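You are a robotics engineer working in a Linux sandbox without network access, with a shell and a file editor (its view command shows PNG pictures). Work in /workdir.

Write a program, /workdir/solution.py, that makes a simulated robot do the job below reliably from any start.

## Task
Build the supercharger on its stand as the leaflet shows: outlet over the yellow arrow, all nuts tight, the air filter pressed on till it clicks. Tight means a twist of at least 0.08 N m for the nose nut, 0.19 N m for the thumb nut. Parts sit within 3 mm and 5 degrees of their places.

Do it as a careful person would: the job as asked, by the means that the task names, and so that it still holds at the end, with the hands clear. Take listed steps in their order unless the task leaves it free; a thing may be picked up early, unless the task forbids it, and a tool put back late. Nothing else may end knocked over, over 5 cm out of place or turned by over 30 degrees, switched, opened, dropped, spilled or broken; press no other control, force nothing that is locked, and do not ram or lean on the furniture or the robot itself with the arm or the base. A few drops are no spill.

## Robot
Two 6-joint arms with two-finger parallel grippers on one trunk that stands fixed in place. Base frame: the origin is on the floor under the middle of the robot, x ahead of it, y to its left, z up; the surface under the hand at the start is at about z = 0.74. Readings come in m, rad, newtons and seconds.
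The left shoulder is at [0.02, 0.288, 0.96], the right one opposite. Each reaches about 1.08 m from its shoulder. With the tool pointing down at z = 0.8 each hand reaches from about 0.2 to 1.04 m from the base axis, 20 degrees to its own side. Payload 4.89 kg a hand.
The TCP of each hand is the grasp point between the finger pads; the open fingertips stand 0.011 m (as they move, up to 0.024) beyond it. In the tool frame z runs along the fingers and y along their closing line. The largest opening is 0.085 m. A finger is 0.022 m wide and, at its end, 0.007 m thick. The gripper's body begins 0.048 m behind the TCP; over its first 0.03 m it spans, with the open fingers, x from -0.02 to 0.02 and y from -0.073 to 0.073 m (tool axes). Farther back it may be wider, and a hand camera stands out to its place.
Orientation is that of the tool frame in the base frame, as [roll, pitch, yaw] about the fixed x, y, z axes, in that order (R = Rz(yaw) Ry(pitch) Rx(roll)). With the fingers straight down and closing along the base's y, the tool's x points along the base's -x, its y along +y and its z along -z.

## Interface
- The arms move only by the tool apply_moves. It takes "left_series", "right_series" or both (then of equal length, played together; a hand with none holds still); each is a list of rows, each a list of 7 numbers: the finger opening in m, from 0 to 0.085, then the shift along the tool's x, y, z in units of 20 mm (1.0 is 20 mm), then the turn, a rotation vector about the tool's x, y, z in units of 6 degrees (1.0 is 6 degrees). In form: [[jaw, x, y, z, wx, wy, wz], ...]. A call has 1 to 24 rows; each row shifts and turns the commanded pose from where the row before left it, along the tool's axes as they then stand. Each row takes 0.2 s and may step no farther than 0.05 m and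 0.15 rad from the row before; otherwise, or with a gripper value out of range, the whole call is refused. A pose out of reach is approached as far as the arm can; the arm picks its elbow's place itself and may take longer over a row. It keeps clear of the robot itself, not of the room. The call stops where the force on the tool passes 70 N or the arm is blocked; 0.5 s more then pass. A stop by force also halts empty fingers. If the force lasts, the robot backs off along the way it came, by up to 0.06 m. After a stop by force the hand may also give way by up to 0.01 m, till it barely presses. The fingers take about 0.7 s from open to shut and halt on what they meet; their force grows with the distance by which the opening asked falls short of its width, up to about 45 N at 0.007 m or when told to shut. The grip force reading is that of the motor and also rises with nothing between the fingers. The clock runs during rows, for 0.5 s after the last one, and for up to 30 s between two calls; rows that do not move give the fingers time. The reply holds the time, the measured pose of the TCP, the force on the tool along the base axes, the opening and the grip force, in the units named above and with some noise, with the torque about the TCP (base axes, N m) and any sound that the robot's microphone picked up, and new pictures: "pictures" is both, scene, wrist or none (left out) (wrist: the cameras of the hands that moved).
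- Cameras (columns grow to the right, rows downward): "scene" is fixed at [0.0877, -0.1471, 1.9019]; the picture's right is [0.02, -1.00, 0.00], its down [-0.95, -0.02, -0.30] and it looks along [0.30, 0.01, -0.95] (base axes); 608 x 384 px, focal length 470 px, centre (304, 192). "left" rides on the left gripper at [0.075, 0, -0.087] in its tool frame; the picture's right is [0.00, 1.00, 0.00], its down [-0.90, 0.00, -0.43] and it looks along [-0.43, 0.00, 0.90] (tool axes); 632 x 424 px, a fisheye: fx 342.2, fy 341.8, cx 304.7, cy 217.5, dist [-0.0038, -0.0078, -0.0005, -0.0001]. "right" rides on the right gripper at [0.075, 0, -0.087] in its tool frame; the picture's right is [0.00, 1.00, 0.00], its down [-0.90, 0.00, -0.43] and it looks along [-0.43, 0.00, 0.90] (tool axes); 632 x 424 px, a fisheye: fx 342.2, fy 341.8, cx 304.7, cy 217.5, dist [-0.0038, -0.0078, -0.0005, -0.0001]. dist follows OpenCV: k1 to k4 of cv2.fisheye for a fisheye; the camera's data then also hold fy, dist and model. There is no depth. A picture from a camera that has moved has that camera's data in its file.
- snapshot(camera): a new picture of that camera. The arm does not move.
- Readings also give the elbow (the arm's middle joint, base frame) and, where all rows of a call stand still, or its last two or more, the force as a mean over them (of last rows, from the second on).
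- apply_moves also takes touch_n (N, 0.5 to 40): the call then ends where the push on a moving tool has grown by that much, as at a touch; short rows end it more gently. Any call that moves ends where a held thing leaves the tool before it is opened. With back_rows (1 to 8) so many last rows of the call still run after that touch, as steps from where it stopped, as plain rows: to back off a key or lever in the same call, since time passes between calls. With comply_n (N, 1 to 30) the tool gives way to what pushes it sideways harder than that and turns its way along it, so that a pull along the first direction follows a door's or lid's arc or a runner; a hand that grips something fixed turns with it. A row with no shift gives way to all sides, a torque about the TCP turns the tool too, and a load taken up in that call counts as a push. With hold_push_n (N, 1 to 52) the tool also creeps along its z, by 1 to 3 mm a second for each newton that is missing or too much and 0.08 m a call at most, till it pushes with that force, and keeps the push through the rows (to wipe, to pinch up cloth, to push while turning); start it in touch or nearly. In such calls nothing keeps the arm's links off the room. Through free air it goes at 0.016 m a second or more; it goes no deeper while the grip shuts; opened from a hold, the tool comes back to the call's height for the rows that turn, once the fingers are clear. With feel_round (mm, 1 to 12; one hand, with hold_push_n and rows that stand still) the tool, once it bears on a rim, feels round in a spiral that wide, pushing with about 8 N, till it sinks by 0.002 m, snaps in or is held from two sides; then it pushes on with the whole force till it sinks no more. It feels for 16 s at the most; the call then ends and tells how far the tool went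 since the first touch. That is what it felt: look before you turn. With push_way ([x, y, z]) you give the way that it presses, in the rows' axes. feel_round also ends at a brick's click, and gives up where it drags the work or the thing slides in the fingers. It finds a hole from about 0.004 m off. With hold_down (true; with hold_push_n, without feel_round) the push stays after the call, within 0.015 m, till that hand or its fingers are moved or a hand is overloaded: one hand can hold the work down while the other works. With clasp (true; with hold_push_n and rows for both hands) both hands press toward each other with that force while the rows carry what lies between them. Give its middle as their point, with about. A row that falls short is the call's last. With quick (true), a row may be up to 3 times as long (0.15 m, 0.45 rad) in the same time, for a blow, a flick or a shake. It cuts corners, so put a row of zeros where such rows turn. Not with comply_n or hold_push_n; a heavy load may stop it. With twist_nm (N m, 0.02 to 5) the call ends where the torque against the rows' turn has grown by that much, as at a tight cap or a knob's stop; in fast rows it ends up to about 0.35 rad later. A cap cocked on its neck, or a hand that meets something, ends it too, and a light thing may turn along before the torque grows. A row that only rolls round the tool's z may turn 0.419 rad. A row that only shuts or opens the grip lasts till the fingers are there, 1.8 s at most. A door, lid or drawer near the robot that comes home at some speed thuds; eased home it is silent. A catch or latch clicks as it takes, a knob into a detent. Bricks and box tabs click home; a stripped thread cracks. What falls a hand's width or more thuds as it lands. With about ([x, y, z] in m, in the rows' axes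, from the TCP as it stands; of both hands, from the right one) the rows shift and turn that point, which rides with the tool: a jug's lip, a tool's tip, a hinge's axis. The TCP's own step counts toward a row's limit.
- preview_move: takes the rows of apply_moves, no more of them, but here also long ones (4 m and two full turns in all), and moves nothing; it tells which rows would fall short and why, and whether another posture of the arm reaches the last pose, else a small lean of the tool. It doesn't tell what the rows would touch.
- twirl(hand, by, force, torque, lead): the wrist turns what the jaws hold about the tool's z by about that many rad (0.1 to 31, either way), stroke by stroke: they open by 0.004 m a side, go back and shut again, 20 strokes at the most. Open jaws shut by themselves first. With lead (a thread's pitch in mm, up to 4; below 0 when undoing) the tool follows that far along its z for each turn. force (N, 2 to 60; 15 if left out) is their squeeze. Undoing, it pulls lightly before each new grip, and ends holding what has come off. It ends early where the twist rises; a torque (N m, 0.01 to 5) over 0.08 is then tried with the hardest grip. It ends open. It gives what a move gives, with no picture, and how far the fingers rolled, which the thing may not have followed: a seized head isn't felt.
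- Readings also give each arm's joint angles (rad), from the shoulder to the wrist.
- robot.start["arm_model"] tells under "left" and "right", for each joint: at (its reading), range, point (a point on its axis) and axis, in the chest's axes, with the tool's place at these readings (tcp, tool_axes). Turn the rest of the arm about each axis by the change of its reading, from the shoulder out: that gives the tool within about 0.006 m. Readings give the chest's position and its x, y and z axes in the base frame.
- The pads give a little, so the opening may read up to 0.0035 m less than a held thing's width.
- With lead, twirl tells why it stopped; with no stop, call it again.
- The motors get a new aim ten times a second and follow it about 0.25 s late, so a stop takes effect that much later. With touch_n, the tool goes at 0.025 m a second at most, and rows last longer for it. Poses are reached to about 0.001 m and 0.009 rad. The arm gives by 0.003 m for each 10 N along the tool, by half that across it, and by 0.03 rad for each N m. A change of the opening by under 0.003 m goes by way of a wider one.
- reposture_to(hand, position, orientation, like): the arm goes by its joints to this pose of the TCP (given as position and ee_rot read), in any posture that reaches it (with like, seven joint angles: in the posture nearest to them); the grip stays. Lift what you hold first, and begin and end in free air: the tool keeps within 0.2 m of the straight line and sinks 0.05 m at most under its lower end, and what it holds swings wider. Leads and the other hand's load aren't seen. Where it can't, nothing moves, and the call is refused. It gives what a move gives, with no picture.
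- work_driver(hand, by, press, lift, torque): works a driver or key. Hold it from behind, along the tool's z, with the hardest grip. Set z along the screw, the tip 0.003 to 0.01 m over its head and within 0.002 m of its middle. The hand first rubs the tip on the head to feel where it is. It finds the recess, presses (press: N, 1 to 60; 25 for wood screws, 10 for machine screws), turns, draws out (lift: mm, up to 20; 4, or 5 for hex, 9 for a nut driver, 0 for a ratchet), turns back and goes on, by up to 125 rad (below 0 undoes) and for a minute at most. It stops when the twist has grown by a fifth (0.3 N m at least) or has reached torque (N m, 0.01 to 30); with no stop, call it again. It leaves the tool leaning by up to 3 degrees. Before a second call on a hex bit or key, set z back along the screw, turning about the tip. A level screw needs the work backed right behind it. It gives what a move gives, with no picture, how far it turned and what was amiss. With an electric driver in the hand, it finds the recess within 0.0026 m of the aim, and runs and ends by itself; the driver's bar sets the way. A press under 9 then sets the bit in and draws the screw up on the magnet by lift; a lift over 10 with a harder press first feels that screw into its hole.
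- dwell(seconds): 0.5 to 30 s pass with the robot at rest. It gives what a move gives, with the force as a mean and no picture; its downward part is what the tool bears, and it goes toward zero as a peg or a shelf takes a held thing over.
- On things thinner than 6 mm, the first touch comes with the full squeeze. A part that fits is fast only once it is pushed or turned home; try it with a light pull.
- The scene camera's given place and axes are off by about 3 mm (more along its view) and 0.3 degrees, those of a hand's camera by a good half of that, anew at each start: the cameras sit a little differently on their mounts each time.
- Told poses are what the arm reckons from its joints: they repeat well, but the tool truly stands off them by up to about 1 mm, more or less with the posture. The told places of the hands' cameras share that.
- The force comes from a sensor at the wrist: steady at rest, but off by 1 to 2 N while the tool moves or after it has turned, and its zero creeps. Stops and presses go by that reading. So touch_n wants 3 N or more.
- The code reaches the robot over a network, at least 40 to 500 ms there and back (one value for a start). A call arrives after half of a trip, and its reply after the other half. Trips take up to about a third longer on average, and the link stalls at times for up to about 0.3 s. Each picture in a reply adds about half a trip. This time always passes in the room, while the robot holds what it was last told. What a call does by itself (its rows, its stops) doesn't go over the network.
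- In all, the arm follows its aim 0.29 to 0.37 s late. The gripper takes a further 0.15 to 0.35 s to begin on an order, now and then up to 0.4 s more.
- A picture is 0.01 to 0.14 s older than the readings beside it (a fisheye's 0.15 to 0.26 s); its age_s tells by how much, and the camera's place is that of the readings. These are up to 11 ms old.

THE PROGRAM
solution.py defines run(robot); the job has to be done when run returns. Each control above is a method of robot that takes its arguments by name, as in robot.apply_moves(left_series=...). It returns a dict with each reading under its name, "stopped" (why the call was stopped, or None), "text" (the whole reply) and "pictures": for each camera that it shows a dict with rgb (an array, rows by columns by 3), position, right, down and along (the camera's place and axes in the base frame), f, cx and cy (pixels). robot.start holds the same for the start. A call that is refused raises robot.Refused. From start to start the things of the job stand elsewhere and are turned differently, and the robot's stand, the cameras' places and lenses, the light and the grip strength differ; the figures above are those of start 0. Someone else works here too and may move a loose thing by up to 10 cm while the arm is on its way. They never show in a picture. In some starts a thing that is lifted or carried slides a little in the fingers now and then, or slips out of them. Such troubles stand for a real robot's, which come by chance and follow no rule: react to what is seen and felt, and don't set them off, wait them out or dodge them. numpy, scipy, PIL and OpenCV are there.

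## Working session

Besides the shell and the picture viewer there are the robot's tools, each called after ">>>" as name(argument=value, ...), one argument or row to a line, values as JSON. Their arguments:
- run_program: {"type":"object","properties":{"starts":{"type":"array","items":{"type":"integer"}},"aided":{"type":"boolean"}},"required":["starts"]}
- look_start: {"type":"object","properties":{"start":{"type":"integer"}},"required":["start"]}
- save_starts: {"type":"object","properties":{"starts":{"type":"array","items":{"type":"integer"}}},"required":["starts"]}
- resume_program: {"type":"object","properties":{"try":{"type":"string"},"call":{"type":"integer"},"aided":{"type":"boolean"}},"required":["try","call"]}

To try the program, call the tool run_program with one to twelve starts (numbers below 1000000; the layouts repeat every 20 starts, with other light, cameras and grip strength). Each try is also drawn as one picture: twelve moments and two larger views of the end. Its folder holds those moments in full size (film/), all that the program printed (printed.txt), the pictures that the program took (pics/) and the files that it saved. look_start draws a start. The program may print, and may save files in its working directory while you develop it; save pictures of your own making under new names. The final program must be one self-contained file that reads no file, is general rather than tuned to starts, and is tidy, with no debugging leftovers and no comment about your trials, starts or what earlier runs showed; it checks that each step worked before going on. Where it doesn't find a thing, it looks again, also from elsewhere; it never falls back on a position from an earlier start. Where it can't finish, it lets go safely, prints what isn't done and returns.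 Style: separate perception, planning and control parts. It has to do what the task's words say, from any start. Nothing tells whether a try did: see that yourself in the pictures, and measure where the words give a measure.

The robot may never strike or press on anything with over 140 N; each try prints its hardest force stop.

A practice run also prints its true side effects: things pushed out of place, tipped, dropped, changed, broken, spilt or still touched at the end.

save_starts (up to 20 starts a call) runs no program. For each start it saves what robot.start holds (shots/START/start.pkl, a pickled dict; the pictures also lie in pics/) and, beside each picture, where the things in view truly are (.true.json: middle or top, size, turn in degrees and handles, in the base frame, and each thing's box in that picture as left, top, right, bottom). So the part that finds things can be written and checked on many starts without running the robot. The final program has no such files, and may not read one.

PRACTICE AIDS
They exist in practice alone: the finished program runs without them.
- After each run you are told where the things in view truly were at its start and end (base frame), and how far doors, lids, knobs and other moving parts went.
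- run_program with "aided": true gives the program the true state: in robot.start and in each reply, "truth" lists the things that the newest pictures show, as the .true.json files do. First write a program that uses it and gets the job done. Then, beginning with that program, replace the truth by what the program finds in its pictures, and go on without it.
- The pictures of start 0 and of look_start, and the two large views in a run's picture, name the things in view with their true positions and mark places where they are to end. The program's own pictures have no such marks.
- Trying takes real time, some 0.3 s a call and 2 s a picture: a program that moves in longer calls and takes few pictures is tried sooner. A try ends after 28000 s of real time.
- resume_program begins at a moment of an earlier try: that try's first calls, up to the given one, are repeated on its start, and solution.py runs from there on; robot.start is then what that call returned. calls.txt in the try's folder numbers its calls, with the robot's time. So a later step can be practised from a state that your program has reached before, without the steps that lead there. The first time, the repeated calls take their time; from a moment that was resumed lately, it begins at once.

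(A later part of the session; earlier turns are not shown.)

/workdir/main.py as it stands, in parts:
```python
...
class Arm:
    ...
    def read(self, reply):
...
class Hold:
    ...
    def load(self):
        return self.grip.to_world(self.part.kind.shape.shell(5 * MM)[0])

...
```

```bash
cd /workdir && grep -n "def seating" -B1 -A22 src/30_bench.py; grep -n "def feel(" -A22 src/50_control.py; grep -n "def let_go" -A22 src/50_control.py; grep -n "class Seat" -A50 src/10_kit.py | head -90
```

```text
320-
321:    def seating(self, kind, place, way_out, views):
322-        """How well the pictures show a part at a place on the stand, and how far it stands off along the way out."""
323-        assembly = Shape(*STAND.placed(self.stand), *[solid for part in self.seated for solid in part.solids])
324-        shape = Shape(*kind.shape.solids, among=assembly.placed(place.inverse))
325-        axes = Rotation.align_vectors([way_out], [UP])[0].as_matrix()
326-        fit = fit_edges(shape, place, views, [0.3 * MM, 0.3 * MM, 2 * MM, 0, 0, 0], reaches=(4, 3, 2), axes=axes)
327-        return fit.support, float((fit.frame.origin - place.origin) @ way_out)
328-
329-    def review(self, view, target):
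330-        """Checks a part and its neighbours against a new picture, and follows those that were moved."""
331-        around = target.middle
332-        neighbours = [part for part in self.loose if gap(part.middle, around) < 0.14 and view.shows(part.middle)]
333-        doubted = [part for part in {target, *neighbours} if not self.check(part, view)]
334-        self.forget(doubted)
335-        if doubted:
336-            self.take_stock([view], around, 0.22, least=self.PLAIN)
337-        self.loose += [part for part in doubted if part is not target and self.missing(part.kind)]
128:    def feel(self, goal, force, stride=2 * MM):
129-        """Goes toward a pose till it meets something; tells whether it did."""
130-        return not self.move(goal, stride=stride, touch_n=force)
131-
132-    def give_way(self, along):
133-        """The commanded pose, moved aside by what pushes the tool across a direction."""
134-        push = self.force - (self.force @ along) * along
135-        return self.pose.shifted(unit(push) * np.clip((np.linalg.norm(push) - 2) * 0.25 * MM, 0, 1.5 * MM))
136-
137-    def feel_round(self, way):
138-        """Searches for the hole with what the hand holds, pressing that way."""
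139-        self.play(np.zeros((2, 6)), hold_push_n=10, feel_round=5, push_way=(way @ self.aim.axes).tolist())
140-        self.aim = Frame(self.frame.origin, self.aim.axes)
141-
142-    def travel(self, goal, room, load=None):
143-        """Goes up, across and down to a pose, clear of all that is known; load is points in the tool's frame."""
144-        openings = {round(opening / MM) for opening in (self.opening, (self.opening + self.jaws) / 2, self.jaws)}
145-        body = [hand_points(opening) for opening in openings] + ([] if load is None else [load])
146-        z = room.height_across(self.reach, self.pose, goal, np.vstack(body))
147-        if z > self.pose.p[2] + 3 * MM:
148-            self.move(self.pose.at(z), swing=True)
149-        brisk = dict(stride=0.08, turn=0.3, quick=True) if load is None else {}
150-        if z > goal.p[2] + 3 * MM:
175:    def let_go(self):
176-        """Opens the fingers as wide as they came in, and draws them back."""
177-        self.set_jaws(max(self.jaws, self.spread, 0 if self.empty else self.opening + 8 * MM))
178-        self.move(self.pose.shifted(-self.aim.axes[:, 2] * 0.03), stride=0.02)
179-
180-    def holds(self, width):
181-        return abs(self.opening - width) < 3 * MM
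182-
183-
184-class Crank:
185-    """A hand round a nut, which it turns about its upright axis within the arc that it has room for."""
186-
187-    def __init__(self, arm, axis, width, arc, lowest):
188-        self.arm, self.axis, self.width, self.lowest = arm, axis, width, lowest
189-        self.back, self.on = arc
190-        self.swung = 0.0
191-
192-    def swing(self, angle, pace=0.4, sink=0.0):
193-        """Swings about the axis, by so much a row, while sinking; tells how far it got."""
194-        arm, start = self.arm, self.arm.pose
195-        steps = arm.steps_along(lambda share: start.swung(share * angle, self.axis).shifted(-share * sink * UP),
196-                                0.04, pace)
197-        arm.play(steps[:arm.MOST_ROWS], quick=True)
```

```bash
cd /workdir && cat > solution.py <<'E'
import numpy as np
from scipy.spatial.transform import Rotation as R
def run(robot):
    s=robot.start
    def P(s): return np.array(s['left_position'])
    A=R.from_euler('xyz',s['left_ee_rot']).as_matrix()
    c=np.round((P(s)[:2]-[.04,0])/.05)*.05+[.04,0]
    def tr(s): return [(t.get('middle'),) for t in s.get('truth',[]) if 'rotor' in str(t.get('name'))]
    print('at',P(s)*1e3,c)
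    for w in (9,12,5):
        d=A.T@np.append(c-P(s)[:2],0)/.02
        s=robot.apply_moves(left_series=[[0,*(d/2),0,0,0]]*2,pictures='none'); print('back',P(s)*1e3,s['left_ft_force'])
        t=s['time_s']
        s=robot.apply_moves(left_series=[[0,0,0,0,0,0,0]]*2,pictures='none',hold_push_n=10,feel_round=w,push_way=[0,0,1])
        print('w',w,'t',s['time_s']-t,P(s)*1e3,s['left_ft_force'],s['left_ft_torque'],s['stopped'])
        if P(s)[2]<.873: break
    raise SystemExit
E
grep -h -B1 "slid rotor" runs/0[23]*/trace.txt >/dev/null; for f in runs/0[234]*/trace.txt; do n=$(grep -n 'slid rotor' $f | head -1 | cut -d: -f1); [ -n "$n" ] && head -$n $f | tail -6 | awk -v r=$(dirname $f) '/feel_round/{sub("t","",$2); printf "%s dt%d %s|", "", $2-p, $8} {t=$2; sub("t","",t); p=t} END{print " " r}'; done | awk '{printf "%s %s; ", $1,$2} END{print ""}'
```

```text
dt15 870.9]|; dt18 874.3]|; dt18 -105.1|; dt8 871.6]|; runs/022_start11 ; runs/022_start12 ; runs/022_start14 ; dt15 870.5]|; runs/022_start16 ; dt9 871.1]|; dt16 -104.|; runs/022_start6 ; dt13 870.9]|; dt18 -102.2|; dt15 871.|; dt17 -105.1|; dt13 871.5]|; dt19 870.6]|; dt14 870.8]|; dt18 -101.8|; dt10 870.3]|; runs/026_start1 ; runs/026_start5 ; dt14 871.3]|; dt7 871.5]|; runs/028_start19 ; dt16 -102.2|; dt12 870.9]|; dt18 876.4]|; dt13 870.3]|; dt11 870.3]|; dt13 870.9]|; dt18 877.3]|; dt12 871.5]|; dt18 -105.|; dt17 871.7]|; dt13 870.2]|; dt18 -104.1|; dt8 871.7]|; dt16 871.|; dt13 870.7]|; dt13 870.5]|; dt18 872.9]|; dt17 876.7]|; dt11 870.4]|; dt9 871.3]|; dt8 870.8]|; dt17 877.5]|; dt7 871.5]|; dt13 -104.|; dt16 870.8]|; dt17 871.1]|; runs/035_start99 ; dt14 -103.4|; dt18 876.1]|; dt16 870.9]|; runs/036_start99 ; dt13 870.8]|; dt9 871.1]|; dt266 880.6]|; dt330 -105.3|; dt17 894.1]|; dt18 894.4]|; dt18 877.8]|;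 dt17 878.1]|; runs/040_start1 ; runs/040_start10 ; runs/040_start13 ; runs/040_start16 ; 
```

>>> resume_program(
  try="033_start54",
  call=82,
)

```text
start 54: the program ran to its end; ended at 160 s after 2 calls; force stops 0; side effects: sc rotor is still touched; picture: runs/041_start54/film.png
truly, at the start (base frame, m): rotor middle [0.675, 0.215, 0.822], turned -90.0 degrees; stator middle [0.537, 0.179, 0.765], turned -37.0 degrees; cooling jacket middle [0.836, 0.346, 0.769], turned -69.0 degrees; long spacer middle [0.799, 0.204, 0.767], turned 166.0 degrees; long spacer middle [0.665, 0.519, 0.767], turned 41.0 degrees; long spacer middle [0.378, 0.321, 0.767], turned 49.0 degrees; long spacer middle [0.625, -0.034, 0.777], turned -14.0 degrees; back plate middle [0.518, 0.342, 0.749], turned -18.0 degrees; sealed bearing middle [0.376, 0.264, 0.746], turned -77.0 degrees; seal ring middle [0.428, 0.069, 0.748], turned -85.0 degrees; shaft collar middle [0.435, -0.018, 0.745], turned 155.0 degrees; compressor wheel middle [0.518, -0.093, 0.753], turned -91.0 degrees; volute middle [0.6, -0.295, 0.775], turned 77.0 degrees; outlet coupler middle [0.44, -0.11, 0.763], turned 90.0 degrees; nose nut middle [0.398, -0.193, 0.75], turned -171.0 degrees; thumb nut middle [0.582, -0.132, 0.748], turned 12.0 degrees
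truly, at the end (base frame, m): rotor middle [0.59, 0.048, 0.814], turned -94.0 degrees; stator middle [0.537, 0.179, 0.765], turned -37.0 degrees; cooling jacket middle [0.836, 0.346, 0.769], turned -69.0 degrees; long spacer middle [0.799, 0.204, 0.767], turned 166.0 degrees; long spacer middle [0.665, 0.519, 0.767], turned 41.0 degrees; long spacer middle [0.378, 0.321, 0.767], turned 49.0 degrees; long spacer middle [0.5, -0.2, 0.767], turned -15.0 degrees; back plate middle [0.518, 0.342, 0.749], turned -18.0 degrees; sealed bearing middle [0.376, 0.264, 0.746], turned -77.0 degrees; seal ring middle [0.428, 0.069, 0.748], turned -85.0 degrees; shaft collar middle [0.435, -0.018, 0.745], turned 155.0 degrees; compressor wheel middle [0.518, -0.093, 0.753], turned -91.0 degrees; volute middle [0.6, -0.295, 0.775], turned 77.0 degrees; outlet coupler middle [0.44, -0.11, 0.763], turned 90.0 degrees; nose nut middle [0.398, -0.193, 0.75], turned -171.0 degrees; thumb nut middle [0.582, -0.132, 0.748], turned 12.0 degrees
at [595.5  47.8 877.3] [0.59 0.05]
back [591.3  49.6 877.4] [0.8, 0.1, 3.1]
w 9 t 12.800000000000011 [589.2  45.6 870.7] [-0.9, 0.1, -1.3] [-0.01, 0.07, 0.01] stopped in row 2 (left hand): it sank and bears again, or is held from two sides; the commanded pose is now the measured one
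```

>>> resume_program(
  try="040_start16",
  call=150,
)

```text
start 16: the program ran to its end; ended at 384 s after 6 calls; force stops 0; side effects: sc rotor is still touched; picture: runs/042_start16/film.png
truly, at the start (base frame, m): rotor middle [0.575, 0.065, 0.822], turned -90.0 degrees; stator middle [0.652, 0.286, 0.765], turned -137.0 degrees; cooling jacket middle [0.302, 0.035, 0.769], turned -98.0 degrees; long spacer middle [0.513, 0.053, 0.767], turned -137.0 degrees; long spacer middle [0.318, 0.142, 0.767], turned 99.0 degrees; long spacer middle [0.629, 0.219, 0.746], turned 99.0 degrees; long spacer middle [0.646, -0.038, 0.767], turned -114.0 degrees; back plate middle [0.43, 0.352, 0.749], turned 166.0 degrees; sealed bearing middle [0.45, 0.072, 0.746], turned 8.0 degrees; seal ring middle [0.311, -0.079, 0.748], turned 80.0 degrees; shaft collar middle [0.387, 0.142, 0.745], turned -114.0 degrees; compressor wheel middle [0.41, -0.243, 0.753], turned -176.0 degrees; volute middle [0.539, -0.382, 0.775], turned -91.0 degrees; outlet coupler middle [0.34, -0.26, 0.763], turned 90.0 degrees; nose nut middle [0.374, -0.153, 0.75], turned 164.0 degrees; thumb nut middle [0.299, -0.369, 0.748], turned 4.0 degrees
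truly, at the end (base frame, m): rotor middle [0.494, -0.1, 0.822], turned -22.0 degrees; stator middle [0.652, 0.286, 0.765], turned -137.0 degrees; cooling jacket middle [0.302, 0.035, 0.769], turned -98.0 degrees; long spacer middle [0.513, 0.053, 0.767], turned -137.0 degrees; long spacer middle [0.318, 0.142, 0.767], turned 99.0 degrees; long spacer middle [0.629, 0.219, 0.746], turned 99.0 degrees; long spacer middle [0.646, -0.038, 0.767], turned -114.0 degrees; back plate middle [0.43, 0.352, 0.749], turned 166.0 degrees; sealed bearing middle [0.45, 0.072, 0.746], turned 8.0 degrees; seal ring middle [0.311, -0.079, 0.748], turned 80.0 degrees; shaft collar middle [0.387, 0.142, 0.745], turned -114.0 degrees; compressor wheel middle [0.41, -0.243, 0.753], turned -176.0 degrees; volute middle [0.539, -0.382, 0.775], turned -91.0 degrees; outlet coupler middle [0.34, -0.26, 0.763], turned 90.0 degrees; nose nut middle [0.374, -0.153, 0.75], turned 164.0 degrees; thumb nut middle [0.299, -0.369, 0.748], turned 4.0 degrees
at [ 496.3 -103.1  878.6] [ 0.49 -0.1 ]
back [ 490.2 -100.5  878.4] [0.7, -0.3, 4.7]
w 9 t 17.0 [ 496.6 -100.7  877.3] [-1.3, -0.5, 6.2] [-0.08, 0.14, -0.01] None
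back [491.4 -99.9 877.3] [0.8, -0.5, 4.9]
w 12 t 17.0 [ 497.4 -100.6  876.2] [-1.3, -0.7, 6.7] [-0.16, 0.12, -0.01] None
back [ 491.4 -100.   876.4] [0.6, -0.7, 5.2]
w 5 t 17.0 [ 496.3 -101.3  875.1] [-0.6, 0.1, 6.6] [0.02, 0.1, -0.02] None
```

```bash
cd /workdir && ls runs/033_start54 runs/037_start104 | head -40; cat > tmp/yw.py <<'E'
import pickle,glob,re,sys
import numpy as np
for d in sorted(glob.glob('runs/03[2389]_start*'))+sorted(glob.glob('runs/040*'))+sorted(glob.glob('runs/028*')):
    try: t=open(d+'/calls.txt').read()
    except Exception: continue
    tr=open(d+'/trace.txt').read() if glob.glob(d+'/trace.txt') else ''
    m=re.findall(r'slid rotor short (\S+)',tr)
    print(d,m,end=' ')
    fs=sorted(glob.glob(d+'/pics/*.true.json'))
    print(len(fs))
    break
E
python3 tmp/yw.py; ls runs/033_start54/pics | tail -5; grep -n "truth" dev/wrap.py | head
```

```text
runs/033_start54:
calls.txt
ck00.pkl
ck01.pkl
ck02.pkl
ck03.pkl
ck04.pkl
ck05.pkl
ck06.pkl
ck07.pkl
film
film.png
log.pkl
pics
printed.txt
solution.py
start.pkl
trace.txt

runs/037_start104:
calls.txt
film
film.png
pics
printed.txt
solution.py
runs/032_start42 ['-1.2'] 0
449_left.png
451_left.json
451_left.png
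453_left.json
453_left.png
6:    def __init__(s,robot): s.r=robot; s.start=robot.start; s.Refused=robot.Refused; s.n=0; s.log=[]; s.t=robot.start['time_s']; s.truth=robot.start.get('truth'); s.f=open('trace.txt','a')
18:            s.t=r.get('time_s',s.t); s.truth=r.get('truth') or s.truth
48:def _truth_of(rec,kind,p):
50:    c=[t for t in rec.truth or [] if t['name']==nm]
77:        if len(a)>2 and rec.truth:
78:            p=job.bench.seated[-1]; t=_truth_of(rec,p.kind,p.middle)
79:            if t: msg+=' %s truth-seat %s tilt %s'%(p.kind.name,(np.array(t['centre'])-p.middle)*1e3,t['tilt'])
87:        q=r or part; t=_truth_of(rec,part.kind,q.middle); rec.note('   check',part.kind.name,bool(r),'%.2f'%q.merit,'moved %.1f'%(gap(q.middle,part.middle)*1e3),(q.middle-t['centre'])*1e3 if t else '')
90:        m=view.tool.carry(grip).to_world(UP*kind.height/2); t=_truth_of(rec,kind,m)
```

```bash
cd /workdir && cat > tmp/yw.py <<'E'
import pickle,glob,re,sys
import numpy as np
from scipy.spatial.transform import Rotation as R
for d in ['runs/033_start54','runs/033_start43','runs/033_start40','runs/033_start57','runs/032_start42','runs/039_start4','runs/039_start1','runs/040_start13','runs/040_start1','runs/040_start16']:
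    try: L=pickle.load(open(d+'/log.pkl','rb'))
    except Exception as e: print(d,e); continue
    log=L[0]
    tr=open(d+'/trace.txt').read().splitlines()
    i=[k for k,l in enumerate(tr) if 'slid rotor' in l][-1]
    n=int([l for l in tr[:i] if l[0].isdigit()][-1].split()[0])
    out=[]
    for k,e in enumerate(log):
        if not n-16<=k<=n+4: continue
        r=[x for x in e if isinstance(x,dict) and 'truth' in x] if isinstance(e,tuple) else [e]
        for x in r:
            for t in x.get('truth') or []:
                if t['name']=='rotor': out.append((k,t.get('turn',t.get('turned')),np.round(np.array(t['centre'])*1e3,1).tolist()))
    print(d,tr[i],n); print('  ',out)
print(type(log[5]), [type(x) for x in log[5]] if isinstance(log[5],tuple) else log[5].keys())
E
python3 tmp/yw.py 2>&1 | cut -c1-700; sed -n 6,24p dev/wrap.py | cut -c1-260
```

```text
runs/033_start54    slid rotor short 5.0 end 0.0 83
   [(67, None, [675.0, 215.0, 822.0]), (68, None, [675.0, 215.0, 822.0]), (69, None, [675.0, 215.0, 822.0]), (70, None, [675.0, 215.0, 822.0]), (71, None, [675.0, 215.0, 852.0]), (72, None, [675.0, 215.0, 896.0]), (73, None, [589.0, 50.0, 896.0]), (74, None, [590.0, 50.0, 857.0]), (75, None, [589.0, 50.0, 857.0]), (76, None, [590.0, 50.0, 842.0]), (77, None, [591.0, 49.0, 843.0]), (78, None, [590.0, 50.0, 822.0]), (79, None, [590.0, 50.0, 821.0]), (80, None, [590.0, 49.0, 821.0]), (81, None, [593.0, 49.0, 820.0]), (82, None, [594.0, 48.0, 820.0]), (83, None, [591.0, 50.0, 820.0]), (84, None, [590.0, 50.0, 814.0]), (85, None, [590.0, 50.0, 814.0]), (86, None, [590.0, 50.0, 814.0]), (87, None,
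runs/033_start43    slid rotor short -0.7 end 0.0 116
   [(100, None, [625.0, 65.0, 822.0]), (101, None, [625.0, 65.0, 822.0]), (102, None, [625.0, 65.0, 822.0]), (103, None, [625.0, 65.0, 822.0]), (104, None, [625.0, 65.0, 822.0]), (105, None, [625.0, 65.0, 852.0]), (106, None, [624.0, 65.0, 897.0]), (107, None, [539.0, -100.0, 897.0]), (108, None, [540.0, -100.0, 858.0]), (109, None, [540.0, -100.0, 857.0]), (110, None, [540.0, -100.0, 843.0]), (111, None, [540.0, -99.0, 822.0]), (112, None, [540.0, -100.0, 820.0]), (113, None, [540.0, -100.0, 820.0]), (114, None, [543.0, -99.0, 814.0]), (115, None, [542.0, -100.0, 814.0]), (116, None, [540.0, -100.0, 814.0]), (117, None, [540.0, -100.0, 814.0]), (118, None, [540.0, -100.0, 814.0]), (119, Non
runs/033_start40    slid rotor short -0.7 end 0.0 59
   [(43, None, [625.0, 65.0, 822.0]), (44, None, [625.0, 65.0, 822.0]), (45, None, [625.0, 65.0, 822.0]), (46, None, [625.0, 65.0, 822.0]), (47, None, [625.0, 65.0, 822.0]), (48, None, [625.0, 65.0, 853.0]), (49, None, [625.0, 66.0, 897.0]), (50, None, [540.0, -99.0, 897.0]), (51, None, [540.0, -98.0, 859.0]), (52, None, [540.0, -98.0, 858.0]), (53, None, [540.0, -99.0, 843.0]), (54, None, [539.0, -100.0, 822.0]), (55, None, [540.0, -100.0, 820.0]), (56, None, [540.0, -100.0, 820.0]), (57, None, [537.0, -100.0, 814.0]), (58, None, [537.0, -100.0, 814.0]), (59, None, [540.0, -100.0, 814.0]), (60, None, [540.0, -100.0, 814.0]), (61, None, [540.0, -100.0, 814.0]), (62, None, [540.0, -100.0, 814
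runs/033_start57    slid rotor short -0.3 end 0.0 138
   [(122, None, [775.0, 215.0, 822.0]), (123, None, [775.0, 215.0, 822.0]), (124, None, [775.0, 215.0, 822.0]), (125, None, [775.0, 215.0, 822.0]), (126, None, [775.0, 215.0, 852.0]), (127, None, [775.0, 215.0, 897.0]), (128, None, [690.0, 50.0, 897.0]), (129, None, [690.0, 50.0, 858.0]), (130, None, [690.0, 50.0, 858.0]), (131, None, [690.0, 50.0, 843.0]), (132, None, [690.0, 50.0, 843.0]), (133, None, [690.0, 50.0, 822.0]), (134, None, [690.0, 50.0, 820.0]), (135, None, [690.0, 50.0, 820.0]), (136, None, [690.0, 51.0, 814.0]), (137, None, [690.0, 51.0, 814.0]), (138, None, [690.0, 50.0, 814.0]), (139, None, [690.0, 50.0, 814.0]), (140, None, [690.0, 50.0, 814.0]), (141, None, [690.0, 50.0,
runs/032_start42    slid rotor short -1.2 end 0.0 86
   [(70, None, [625.0, 165.0, 822.0]), (71, None, [625.0, 165.0, 822.0]), (72, None, [625.0, 165.0, 822.0]), (73, None, [625.0, 165.0, 822.0]), (74, None, [625.0, 165.0, 851.0]), (75, None, [625.0, 165.0, 897.0]), (76, None, [539.0, 0.0, 897.0]), (77, None, [539.0, 0.0, 858.0]), (78, None, [539.0, 0.0, 857.0]), (79, None, [539.0, 0.0, 843.0]), (80, None, [540.0, 1.0, 843.0]), (81, None, [540.0, 1.0, 822.0]), (82, None, [540.0, 0.0, 821.0]), (83, None, [540.0, 0.0, 821.0]), (84, None, [541.0, -2.0, 814.0]), (85, None, [541.0, -2.0, 814.0]), (86, None, [540.0, 0.0, 814.0]), (87, None, [540.0, 0.0, 814.0]), (88, None, [540.0, 0.0, 814.0]), (89, None, [540.0, 0.0, 814.0]), (90, None, [540.0, 0.0
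runs/039_start4    slid rotor short -1.0 end 0.0 233
   [(217, None, [725.0, -222.0, 812.0]), (218, None, [725.0, -222.0, 812.0]), (219, None, [725.0, -222.0, 812.0]), (220, None, [725.0, -222.0, 812.0]), (221, None, [725.0, -222.0, 842.0]), (222, None, [725.0, -222.0, 897.0]), (223, None, [589.0, -51.0, 896.0]), (224, None, [589.0, -51.0, 858.0]), (225, None, [589.0, -51.0, 858.0]), (226, None, [590.0, -51.0, 842.0]), (227, None, [589.0, -50.0, 843.0]), (228, None, [590.0, -50.0, 822.0]), (229, None, [590.0, -50.0, 821.0]), (230, None, [590.0, -50.0, 821.0]), (231, None, [590.0, -52.0, 814.0]), (232, None, [590.0, -52.0, 814.0]), (233, None, [590.0, -50.0, 814.0]), (234, None, [590.0, -50.0, 814.0]), (235, None, [590.0, -50.0, 814.0])]
runs/039_start1    slid rotor short 2.3 end 0.0 334
   [(318, None, [841.0, -300.0, 812.0]), (319, None, [841.0, -300.0, 812.0]), (320, None, [841.0, -300.0, 812.0]), (321, None, [841.0, -300.0, 842.0]), (322, None, [840.0, -301.0, 896.0]), (323, None, [690.0, -51.0, 897.0]), (324, None, [690.0, -51.0, 858.0]), (325, None, [690.0, -51.0, 857.0]), (326, None, [690.0, -51.0, 843.0]), (327, None, [690.0, -51.0, 822.0]), (328, None, [690.0, -51.0, 820.0]), (329, None, [690.0, -51.0, 820.0]), (330, None, [693.0, -52.0, 820.0]), (331, None, [693.0, -51.0, 820.0]), (332, None, [691.0, -49.0, 820.0]), (333, None, [692.0, -49.0, 820.0]), (334, None, [690.0, -50.0, 814.0]), (335, None, [690.0, -50.0, 814.0]), (336, None, [690.0, -50.0, 814.0])]
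runs/040_start13    slid rotor short 4.7 end 0.0 142
   [(126, None, [624.0, 216.0, 822.0]), (127, None, [624.0, 216.0, 822.0]), (128, None, [624.0, 216.0, 822.0]), (129, None, [624.0, 216.0, 822.0]), (130, None, [624.0, 216.0, 852.0]), (131, None, [624.0, 216.0, 897.0]), (132, None, [539.0, 50.0, 896.0]), (133, None, [540.0, 51.0, 858.0]), (134, None, [540.0, 51.0, 858.0]), (135, None, [540.0, 50.0, 843.0]), (136, None, [540.0, 50.0, 842.0]), (137, None, [539.0, 50.0, 822.0]), (138, None, [540.0, 50.0, 820.0]), (139, None, [540.0, 50.0, 820.0]), (140, None, [543.0, 49.0, 820.0]), (141, None, [543.0, 49.0, 820.0]), (142, None, [539.0, 50.0, 820.0]), (143, None, [540.0, 50.0, 814.0]), (144, None, [540.0, 50.0, 814.0]), (145, None, [540.0, 50.0,
runs/040_start1    slid rotor short 4.8 end 0.0 213
   [(197, None, [774.0, 114.0, 822.0]), (198, None, [774.0, 114.0, 822.0]), (199, None, [774.0, 114.0, 822.0]), (200, None, [774.0, 114.0, 852.0]), (201, None, [774.0, 115.0, 897.0]), (202, None, [689.0, -50.0, 897.0]), (203, None, [689.0, -50.0, 858.0]), (204, None, [689.0, -50.0, 858.0]), (205, None, [689.0, -50.0, 843.0]), (206, None, [690.0, -51.0, 842.0]), (207, None, [690.0, -50.0, 822.0]), (208, None, [690.0, -50.0, 822.0]), (209, None, [690.0, -50.0, 822.0]), (210, None, [694.0, -52.0, 822.0]), (211, None, [693.0, -52.0, 822.0]), (212, None, [697.0, -53.0, 822.0]), (213, None, [692.0, -51.0, 822.0]), (214, None, [690.0, -51.0, 822.0]), (215, None, [690.0, -51.0, 822.0]), (216, None, 
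runs/040_start16    slid rotor short 5.1 end 0.0 152
   [(136, None, [575.0, 64.0, 822.0]), (137, None, [575.0, 64.0, 822.0]), (138, None, [575.0, 64.0, 822.0]), (139, None, [574.0, 64.0, 852.0]), (140, None, [574.0, 65.0, 897.0]), (141, None, [490.0, -101.0, 897.0]), (142, None, [490.0, -101.0, 858.0]), (143, None, [490.0, -101.0, 858.0]), (144, None, [490.0, -100.0, 843.0]), (145, None, [490.0, -100.0, 843.0]), (146, None, [490.0, -100.0, 822.0]), (147, None, [490.0, -100.0, 822.0]), (148, None, [490.0, -101.0, 822.0]), (149, None, [494.0, -102.0, 822.0]), (150, None, [494.0, -101.0, 822.0]), (151, None, [497.0, -103.0, 822.0]), (152, None, [491.0, -101.0, 822.0]), (153, None, [491.0, -99.0, 822.0]), (154, None, [491.0, -99.0, 822.0]), (155,
<class 'tuple'> [<class 'int'>, <class 'str'>, <class 'list'>, <class 'dict'>, <class 'dict'>]
    def __init__(s,robot): s.r=robot; s.start=robot.start; s.Refused=robot.Refused; s.n=0; s.log=[]; s.t=robot.start['time_s']; s.truth=robot.start.get('truth'); s.f=open('trace.txt','a')
    def note(s,*a): print(*a,file=s.f); s.f.flush()
    def __getattr__(s,name):
        fn=getattr(s.r,name)
        def call(**k):
            fr=sys._getframe(1); tags=[]
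            while fr and len(tags)<6:
                if fr.f_code.co_name not in ('play','call','<lambda>','<listcomp>','w'): tags.append(fr.f_code.co_name)
                fr=fr.f_back
            s.n+=1
            try: r=fn(**k)
            except s.Refused as e: s.note(s.n,'REFUSED',name,tags,e); raise
            s.t=r.get('time_s',s.t); s.truth=r.get('truth') or s.truth
            lite={a:b for a,b in r.items() if a!='pictures'}; lite['pictures']={c:{a:b for a,b in p.items() if a!='rgb'} for c,p in (r.get('pictures') or {}).items()}
            s.log.append((s.n,name,tags,k,lite))
            side='left' if 'left_series' in k or k.get('hand')=='left' else 'right'; line='%d t%.0f %s'%(s.n,s.t,'<'.join(tags[:3]))
            if side+'_position' in r and name!='preview_move':
                line+=' %s n%d p%s F%s T%s o%.1f'%(side[0],len(k.get(side+'_series',[])),np.array(r[side+'_position'])*1e3,np.array(r[side+'_ft_force']),(np.array(r[side+'_ft_torque'])*1e3).round().astype(int),r[side+'_opening']*1e3)
                line+=''.join(' %s=%s'%(a,str(b)[:140]) for a,b in r.items() if b is not None and (a=='stopped' or a not in s.start and 'mean' not in a and 'allow' not in a and 'stopped in' not in a))
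```

```bash
cd /workdir && sed -i "s/out.append((k,t.get('turn',t.get('turned')),np.round(np.array(t\['centre'\])\*1e3,1).tolist()))/out.append(' '.join(str(v) for kk,v in t.items() if kk in ('yaw','turn_deg','yaw_deg','tilt'))+' z%.0f'%(t['centre'][2]*1e3)); T=t/; s/print(d,tr\[i\],n); print('  ',out)/print(d,tr[i],n); print('  ',out[3::2])/" tmp/yw.py && echo "print(T)" >> tmp/yw.py && python3 tmp/yw.py 2>&1 | cut -c1-400
```

```text
runs/033_start54    slid rotor short 5.0 end 0.0 83
   ['-90.0 0 z822', '-90.0 0 z896', '-120.0 0 z857', '-120.0 0 z842', '-120.0 0 z822', '-120.0 0 z821', '-102.0 4 z820', '-89.0 0 z814', '-89.0 0 z814']
runs/033_start43    slid rotor short -0.7 end 0.0 116
   ['-90.0 0 z822', '-90.0 0 z852', '-105.0 0 z897', '-105.0 0 z857', '-105.0 0 z822', '-105.0 0 z820', '-91.0 2 z814', '-91.0 0 z814', '-91.0 0 z814']
runs/033_start40    slid rotor short -0.7 end 0.0 59
   ['-90.0 0 z822', '-90.0 0 z853', '-105.0 0 z897', '-105.0 0 z858', '-105.0 0 z822', '-105.0 0 z820', '-91.0 3 z814', '-90.0 0 z814', '-90.0 0 z814']
runs/033_start57    slid rotor short -0.3 end 0.0 138
   ['-90.0 0 z822', '-90.0 0 z897', '-105.0 0 z858', '-105.0 0 z843', '-105.0 0 z822', '-104.0 0 z820', '-94.0 1 z814', '-94.0 0 z814', '-94.0 0 z814']
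runs/032_start42    slid rotor short -1.2 end 0.0 86
   ['-90.0 0 z822', '-90.0 0 z897', '-105.0 0 z858', '-105.0 0 z843', '-105.0 0 z822', '-105.0 0 z821', '-94.0 1 z814', '-94.0 0 z814', '-94.0 0 z814']
runs/039_start4    slid rotor short -1.0 end 0.0 233
   ['44.0 0 z812', '44.0 0 z897', '64.0 0 z858', '64.0 0 z842', '64.0 0 z822', '64.0 0 z821', '85.0 1 z814', '86.0 0 z814']
runs/039_start1    slid rotor short 2.3 end 0.0 334
   ['-88.0 0 z842', '-79.0 0 z897', '-79.0 0 z857', '-79.0 0 z822', '-79.0 0 z820', '-75.0 3 z820', '-84.0 2 z820', '-93.0 0 z814']
runs/040_start13    slid rotor short 4.7 end 0.0 142
   ['-109.0 0 z822', '-109.0 0 z897', '-80.0 0 z858', '-79.0 0 z843', '-79.0 0 z822', '-79.0 0 z820', '-79.0 3 z820', '-91.0 0 z814', '-91.0 0 z814']
runs/040_start1    slid rotor short 4.8 end 0.0 213
   ['154.0 0 z852', '139.0 0 z897', '139.0 0 z858', '139.0 0 z842', '139.0 0 z822', '151.0 3 z822', '157.0 7 z822', '163.0 0 z822', '163.0 0 z822']
runs/040_start16    slid rotor short 5.1 end 0.0 152
   ['-56.0 0 z852', '-26.0 0 z897', '-26.0 0 z858', '-26.0 0 z843', '-26.0 0 z822', '-24.0 4 z822', '-24.0 7 z822', '-25.0 2 z822', '-25.0 2 z822']
<class 'tuple'> [<class 'int'>, <class 'str'>, <class 'list'>, <class 'dict'>, <class 'dict'>]
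{'name': 'rotor', 'centre': [0.491, -0.099, 0.822], 'size': [0.024, 0.024, 0.144], 'yaw': -25.0, 'tilt': 2, 'foot_top_z': [0.75, 0.894]}
```

```bash
cd /workdir && sed -n 168,440p src/40_plan.py
```

```text
        return [(0.0, *grasp) for grasp in grasps(part) if part.frame.upright or 0.04 < part.kind.height < 0.1]

    def places(self, plan):
        """Where a part that is picked that way may end, with the costs."""
        return [(0.0, place) for place in self.choices]


class Socket(Seat):
    """The hole in the rack, where a fallen rotor is stood up again."""

    def holds(self, part):
        return [(0.0, *grasp) for grasp in grasps(part)]


@dataclass(frozen=True, eq=False)
class Spare(Seat):
    """Free places on the bench, where a part is set down as it was, or else tipped toward the way it has to be."""
    spots: tuple = ()      # in the seat's frame, the best first
    tipping: bool = False
    LEEWAY = 2.5 * MM

    def holds(self, part):
        return [(cost, pick, width) for cost, some in ((0.0, grasps(part)), (3.0, makeshift_grasps(part)))
                for pick, width in some if not self.tipping or tips_toward_use(part, pick)]

    def places(self, plan):
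        rest = resting(self.kind, levelled(tipped(plan.part, plan.pick) if self.tipping else plan.part.frame.axes))
        return [(0.5 * rank, self.frame.carry(turn.shifted(spot)).carry(rest))
                for rank, spot in enumerate(self.spots) for turn in turns(12)]


def seat_for(kind, height, meets, at=(0, 0, 0), yaw=0.0, sill=0, lead=0, **fastening):
    """An upright Seat, from heights over the bench in millimetres."""
    return Seat(kind, Frame(mm(*at) + mm(0, 0, height), rot_z(yaw)), *mm(meets - height, sill, lead), **fastening)


# The seats are given from the stand, whose yellow arrow points along its -y.
LEAFLET_STEPS = [
    seat_for(ROTOR, 2, 26),
    seat_for(STATOR, 20, 146),
    seat_for(JACKET, 23, 146),
    *[seat_for(SPACER, 26, 144, stud) for stud in STUDS],
    seat_for(PLATE, 81, 146),
    seat_for(BEARING, 87, 146, sill=13.5),
    seat_for(SEAL, 89, 146),
    seat_for(COLLAR, 99, 146, sill=7.5),
    seat_for(WHEEL, 109, 146),
    seat_for(NOSE_NUT, 135.5, 146, lead=6.3, twist=0.08),
    seat_for(VOLUTE, 89, 155, yaw=-90 * DEG),
    *[seat_for(THUMB_NUT, 124.5, 144, stud, lead=6.5, twist=0.19) for stud in STUDS],
    Seat(COUPLER, Frame(mm(-46.5, -74.8, 108), rot_z(-90 * DEG) @ LYING), 36 * MM, push="press"),
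    seat_for(FILTER, 147, 159, push="click")]

PITCH = 1 * MM
SPARE = 12 * MM         # the jaws open so much wider than a part
STEEPEST = 52 * DEG


def pinch(point, yaw, tilt, width):
    """The pose in which pads that are shut to a width have their lowest corner level with a point between them."""
    inset = PAD_HALF_WIDTH * (1 - 0.8 * min(abs(tilt) / (45 * DEG), 1))
    tips = (point + np.sign(tilt) * (PAD_HALF_WIDTH * np.cos(tilt) - inset) * heading(yaw)
            + PAD_HALF_WIDTH * abs(np.sin(tilt)) * UP)
    pose = Pose(tips, yaw, tilt)
    return pose.shifted(-fingertip(width) * pose.frame.axes[:, 2])


def lowest_tip(pose, width):
    return pose.p[2] - fingertip(width) * np.cos(pose.tilt) - PAD_HALF_WIDTH * abs(np.sin(pose.tilt))


def hold_points(part):
    """Where the fingertips go on a part, and the width between the pads there."""
    kind, axis = part.kind, part.frame.axes[:, 2]
    if part.frame.upright:
        width = kind.width if kind.reversible or axis[2] > 0 else 2 * kind.radius
        return [part.middle + (kind.hold - kind.height / 2) * UP], width
    if kind is ROTOR:      # by its core, or its weight would turn it between the pads
        return [part.frame.to_world(mm(0, 0, 47)) - 10 * MM * UP], 23 * MM
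    offsets = {side * max(kind.hold + 3 * MM - kind.height / 2, 0) for side in (1, -1)[:1 + kind.reversible]}
    return [part.middle + offset * axis - min(kind.radius - 1.5 * MM, 10 * MM) * UP for offset in offsets], kind.width


def headings(part):
    """The yaws in which the pads face the round side of a part."""
    if part.frame.upright:
        return part.frame.yaw + np.arange(0, 360, 15) * DEG
    return lie(part.frame) + np.array([0, np.pi])


def grasps(part):
    """Poses in which the fingers can shut on a part, each with the width between them."""
    points, width = hold_points(part)
    tilts = (0, 8, 16, 24, 34, 45) if part.frame.upright else (0, 15, 30, 39, 45, 51)
    return [(pinch(point, yaw, tilt * DEG, width), width)
            for tilt in sorted({*tilts, *np.negative(tilts)}) for yaw in headings(part) for point in points]


def makeshift_grasps(part):
    """Grasps that are only good for getting a part out of a tight spot: shallow, off centre or by its ends."""
    kind, (points, width) = part.kind, hold_points(part)
    depth = part.middle[2] + (kind.height / 2 - 5 * MM if part.frame.upright else -1.2 * MM) - points[0][2]
    narrows = part.frame.upright and (kind.tapers if part.frame.axes[2, 2] > 0 else not kind.reversible)
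    rises = {0.0, 0.0 if narrows else float(np.clip(depth, 0, 9 * MM))}
    ways = [(point, yaw, width) for point in points for yaw in headings(part)]
    if kind is ROTOR and not part.frame.upright:
        ways += [(points[0] + way * part.frame.axes[:, 2], yaw, kind.width)
                 for way in mm(47, 70) for yaw in headings(part)]
    if not part.frame.upright and kind.height + SPARE < WIDEST:
        ways += [(at_height(part.middle, points[0][2]), yaw + 90 * DEG, kind.height) for yaw in headings(part)]
    return [(pinch(point + rise * UP + aside * heading(yaw), yaw, tilt * DEG, width), width)
            for point, yaw, width in ways for rise in rises for aside in mm(-7, 0, 7)
            for tilt in ((0, -16, 16) if part.frame.upright else (0, -16, 16, -34, 34))]


def tipped(part, pick):
    """The axes of a part after a quarter turn, in which the hand goes from leaning one way to leaning the other."""
    line, along = pick.frame.axes.T[1:]
    return Rotation.from_rotvec(np.copysign(90 * DEG, np.cross(along, -UP) @ line) * line).as_matrix() @ part.frame.axes


def levelled(axes):
    """The nearest axes with which a part stands or lies true."""
    axis = axes[:, 2]
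    true = axis * (UP if abs(axis[2]) > 0.7 else 1 - UP)
    return Rotation.align_vectors([unit(true)], [axis])[0].as_matrix() @ axes


def tips_toward_use(part, pick):
    """Whether a grasp can tip a part a quarter turn nearer to the way in which it is best picked for its seat."""
    def quarters_off(axes):
        rise = round(axes[2, 2])
        return abs(rise) if part.kind is COUPLER else 1 - (abs(rise) if part.kind.reversible else rise)

    return abs(pick.tilt) > 90 * DEG - STEEPEST and quarters_off(tipped(part, pick)) < quarters_off(part.frame.axes)


def hover(part, pick, width):
    """The pose just short of the part from which the fingers go straight in."""
    top = part.middle[2] + (part.kind.height / 2 if part.frame.upright else part.kind.radius)
    return pick.shifted(-pick.frame.axes[:, 2] * (top + 0.015 - lowest_tip(pick, width)) / np.cos(pick.tilt))


def tool_pose(place, grip):
    """The pose of the tool that brings a part held with that grip to a place."""
    pose = Pose.nearest(place.carry(grip.inverse))
    return pose.shifted(place.origin - pose.frame.to_world(grip.origin))


def shortfall(seat, home, width):
    """How far short of home the hand must let go, to keep its tips over the sill and its palm off the post."""
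    if not seat.frame.upright:
        return 0.0
    foot = seat.frame.origin[2]
    return max(0.0, foot + seat.sill - lowest_tip(home, width), foot + seat.stroke + 3 * MM - PALM - home.p[2])


@dataclass(frozen=True)
class Plan:
    side: str
    part: Part
    pick: Pose
    width: float
    place: Frame = None     # which of the seat's choices the part takes

    @property
    def home(self):
        return tool_pose(self.place, self.pick.frame.relative(self.part.frame))


class Planner:
    """Ways for either arm to take a part to a seat."""

    def __init__(self, bench, reaches, part, seat):
        self.bench, self.reaches, self.part, self.seat = bench, reaches, part, seat
        self.at_pick = lru_cache(maxsize=None)(lambda level: room_round(bench, part, level))
        self.at_seat = room_at(bench, seat, part)
        self.seat_costs, self.onward_costs = {}, {}

    def posture_cost(self, side, pick):
        reach = self.reaches[side]
        return 3 * abs(pick.tilt) + 0.15 * abs(reach.solve(pick)[2]) + 4 * abs(self.part.middle[1] - reach.base[1])

    def crowding_cost(self, plan, room, poses):
        """The cost of having little room in these poses, and of trying again where the first one came to nothing."""
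        least = min(room.for_arm(self.reaches[plan.side], pose, plan.width + SPARE) for pose in poses)
        balks = sum(poses[0].frame.distance_to(pose.frame) < 0.025 for pose in self.bench.balked)
        return np.inf if least < self.seat.LEEWAY else 4 * (1 - least / Room.AMPLE) ** 3 + 2 * balks

    def pick_cost(self, plan):
        poses = plan.pick, hover(plan.part, plan.pick, plan.width)
        if not self.reaches[plan.side].allows(*poses, plan.pick.shifted(0.1 * UP)):
            return np.inf
        return self.crowding_cost(plan, self.at_pick(round(lowest_tip(plan.pick, plan.width), 4)), poses)

    def seat_cost(self, plan):
        seat, reach = self.seat, self.reaches[plan.side]
        tool = plan.place.carry(self.part.frame.relative(plan.pick.frame))
        if abs(tool.axes[2, 1]) > 0.03 or -tool.axes[2, 2] < np.cos(STEEPEST):
            return np.inf
        home = Pose.nearest(tool)
        key = (plan.side, *np.round([*home.p * 500, *heading(home.yaw) * 20, home.tilt * 20]))
        if key not in self.seat_costs:
            short = shortfall(seat, home, plan.width)
            ends = [home.shifted(seat.way_out * way) for way in (short, seat.stroke + 0.02)]
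            swings = [ends[0].swung(angle, seat.frame.origin) for angle in (-0.8, 0.8) if seat.lead]
            self.seat_costs[key] = np.inf if not reach.allows(*ends, *swings) else (
                self.crowding_cost(plan, self.at_seat, ends) + 0.15 * abs(reach.solve(home)[2]) + 30 * short)
        return self.seat_costs[key]

    def standing_up_cost(self, part):
        if part.kind is ROTOR:
            rack = rack_seat(self.bench).on(self.bench.stand)
            return next(Planner(self.bench, self.reaches, part, rack).plans(None), [np.inf])[0]
        return min(
            self.pick_cost(Plan(side, part, pick, width)) for pick, width in grasps(part) for side in self.reaches
            if np.isclose(abs(pick.tilt), 45 * DEG) and (part.kind.reversible or tipped(part, pick)[2, 2] > 0))

    def onward_cost(self, plan):
        """For a part that is left on its side: the cost of standing it up from there."""
        left = Part(self.part.kind, plan.place)
        if left.frame.upright or left.kind is COUPLER:
            return 0.0
        key = tuple(np.round([*left.middle * 100, *left.frame.axes[:, 2] * 10]))
        if key not in self.onward_costs:
            self.onward_costs[key] = self.standing_up_cost(left)
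        return self.onward_costs[key]

    def plans(self, side_in_use):
        """Yields whole plans with their costs, the cheapest first; each cost is worked out only when its turn comes."""
        order, stages = itertools.count(), [self.pick_cost, self.seat_cost, self.onward_cost]
        queue = [(cost + self.posture_cost(side, pick) + 0.4 * (side != side_in_use), next(order), 0,
                  Plan(side, self.part, pick, width))
                 for cost, pick, width in self.seat.holds(self.part) for side in self.reaches]
        heapq.heapify(queue)
        while queue:
            cost, _, stage, plan = heapq.heappop(queue)
            if stage == len(stages):
                yield cost, plan
                continue
            cost += stages[stage](plan)
            if np.isfinite(cost):
                for more, place in [(0.0, plan.place)] if plan.place else self.seat.places(plan):
                    heapq.heappush(queue, (cost + more, next(order), stage + 1, replace(plan, place=place)))


def room_round(bench, part, level):
    """The room for a hand that picks a part with its fingertips at a level, leaving out what is under them."""
    return Room(bench, part, lambda points: points[:, 2] > level - MM)


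def room_at(bench, seat, part):
    """The room for a hand at a seat, leaving out what is under its fingertips or between them."""
    raised = seat.frame.upright and not isinstance(seat, (Socket, Spare))
    sill = seat.frame.origin[2] + max(seat.sill, seat.kind.hold) - MM if raised else bench.top
    return Room(bench, part, lambda points: (points[:, 2] > sill)
                & (np.hypot(*seat.frame.to_local(points)[:, :2].T) > seat.kind.width / 2))


def ranked_plans(bench, reaches, parts, seat, side_in_use):
    planners = [Planner(bench, reaches, part, seat).plans(side_in_use) for part in parts]
    return heapq.merge(*planners, key=lambda item: item[0])


def rack_seat(bench):
    """The rotor's place in the rack, given from the stand."""
    if not bench.rack:
        raise Setback("the rack is not to be seen")
    return Socket(ROTOR, bench.stand.relative(bench.rack.carry(ROTOR_IN_RACK)), 12 * MM)


def spare_seat(bench, parts):
    """Places near the stand with room all round, to which one of the parts can be taken; given from the stand."""
```

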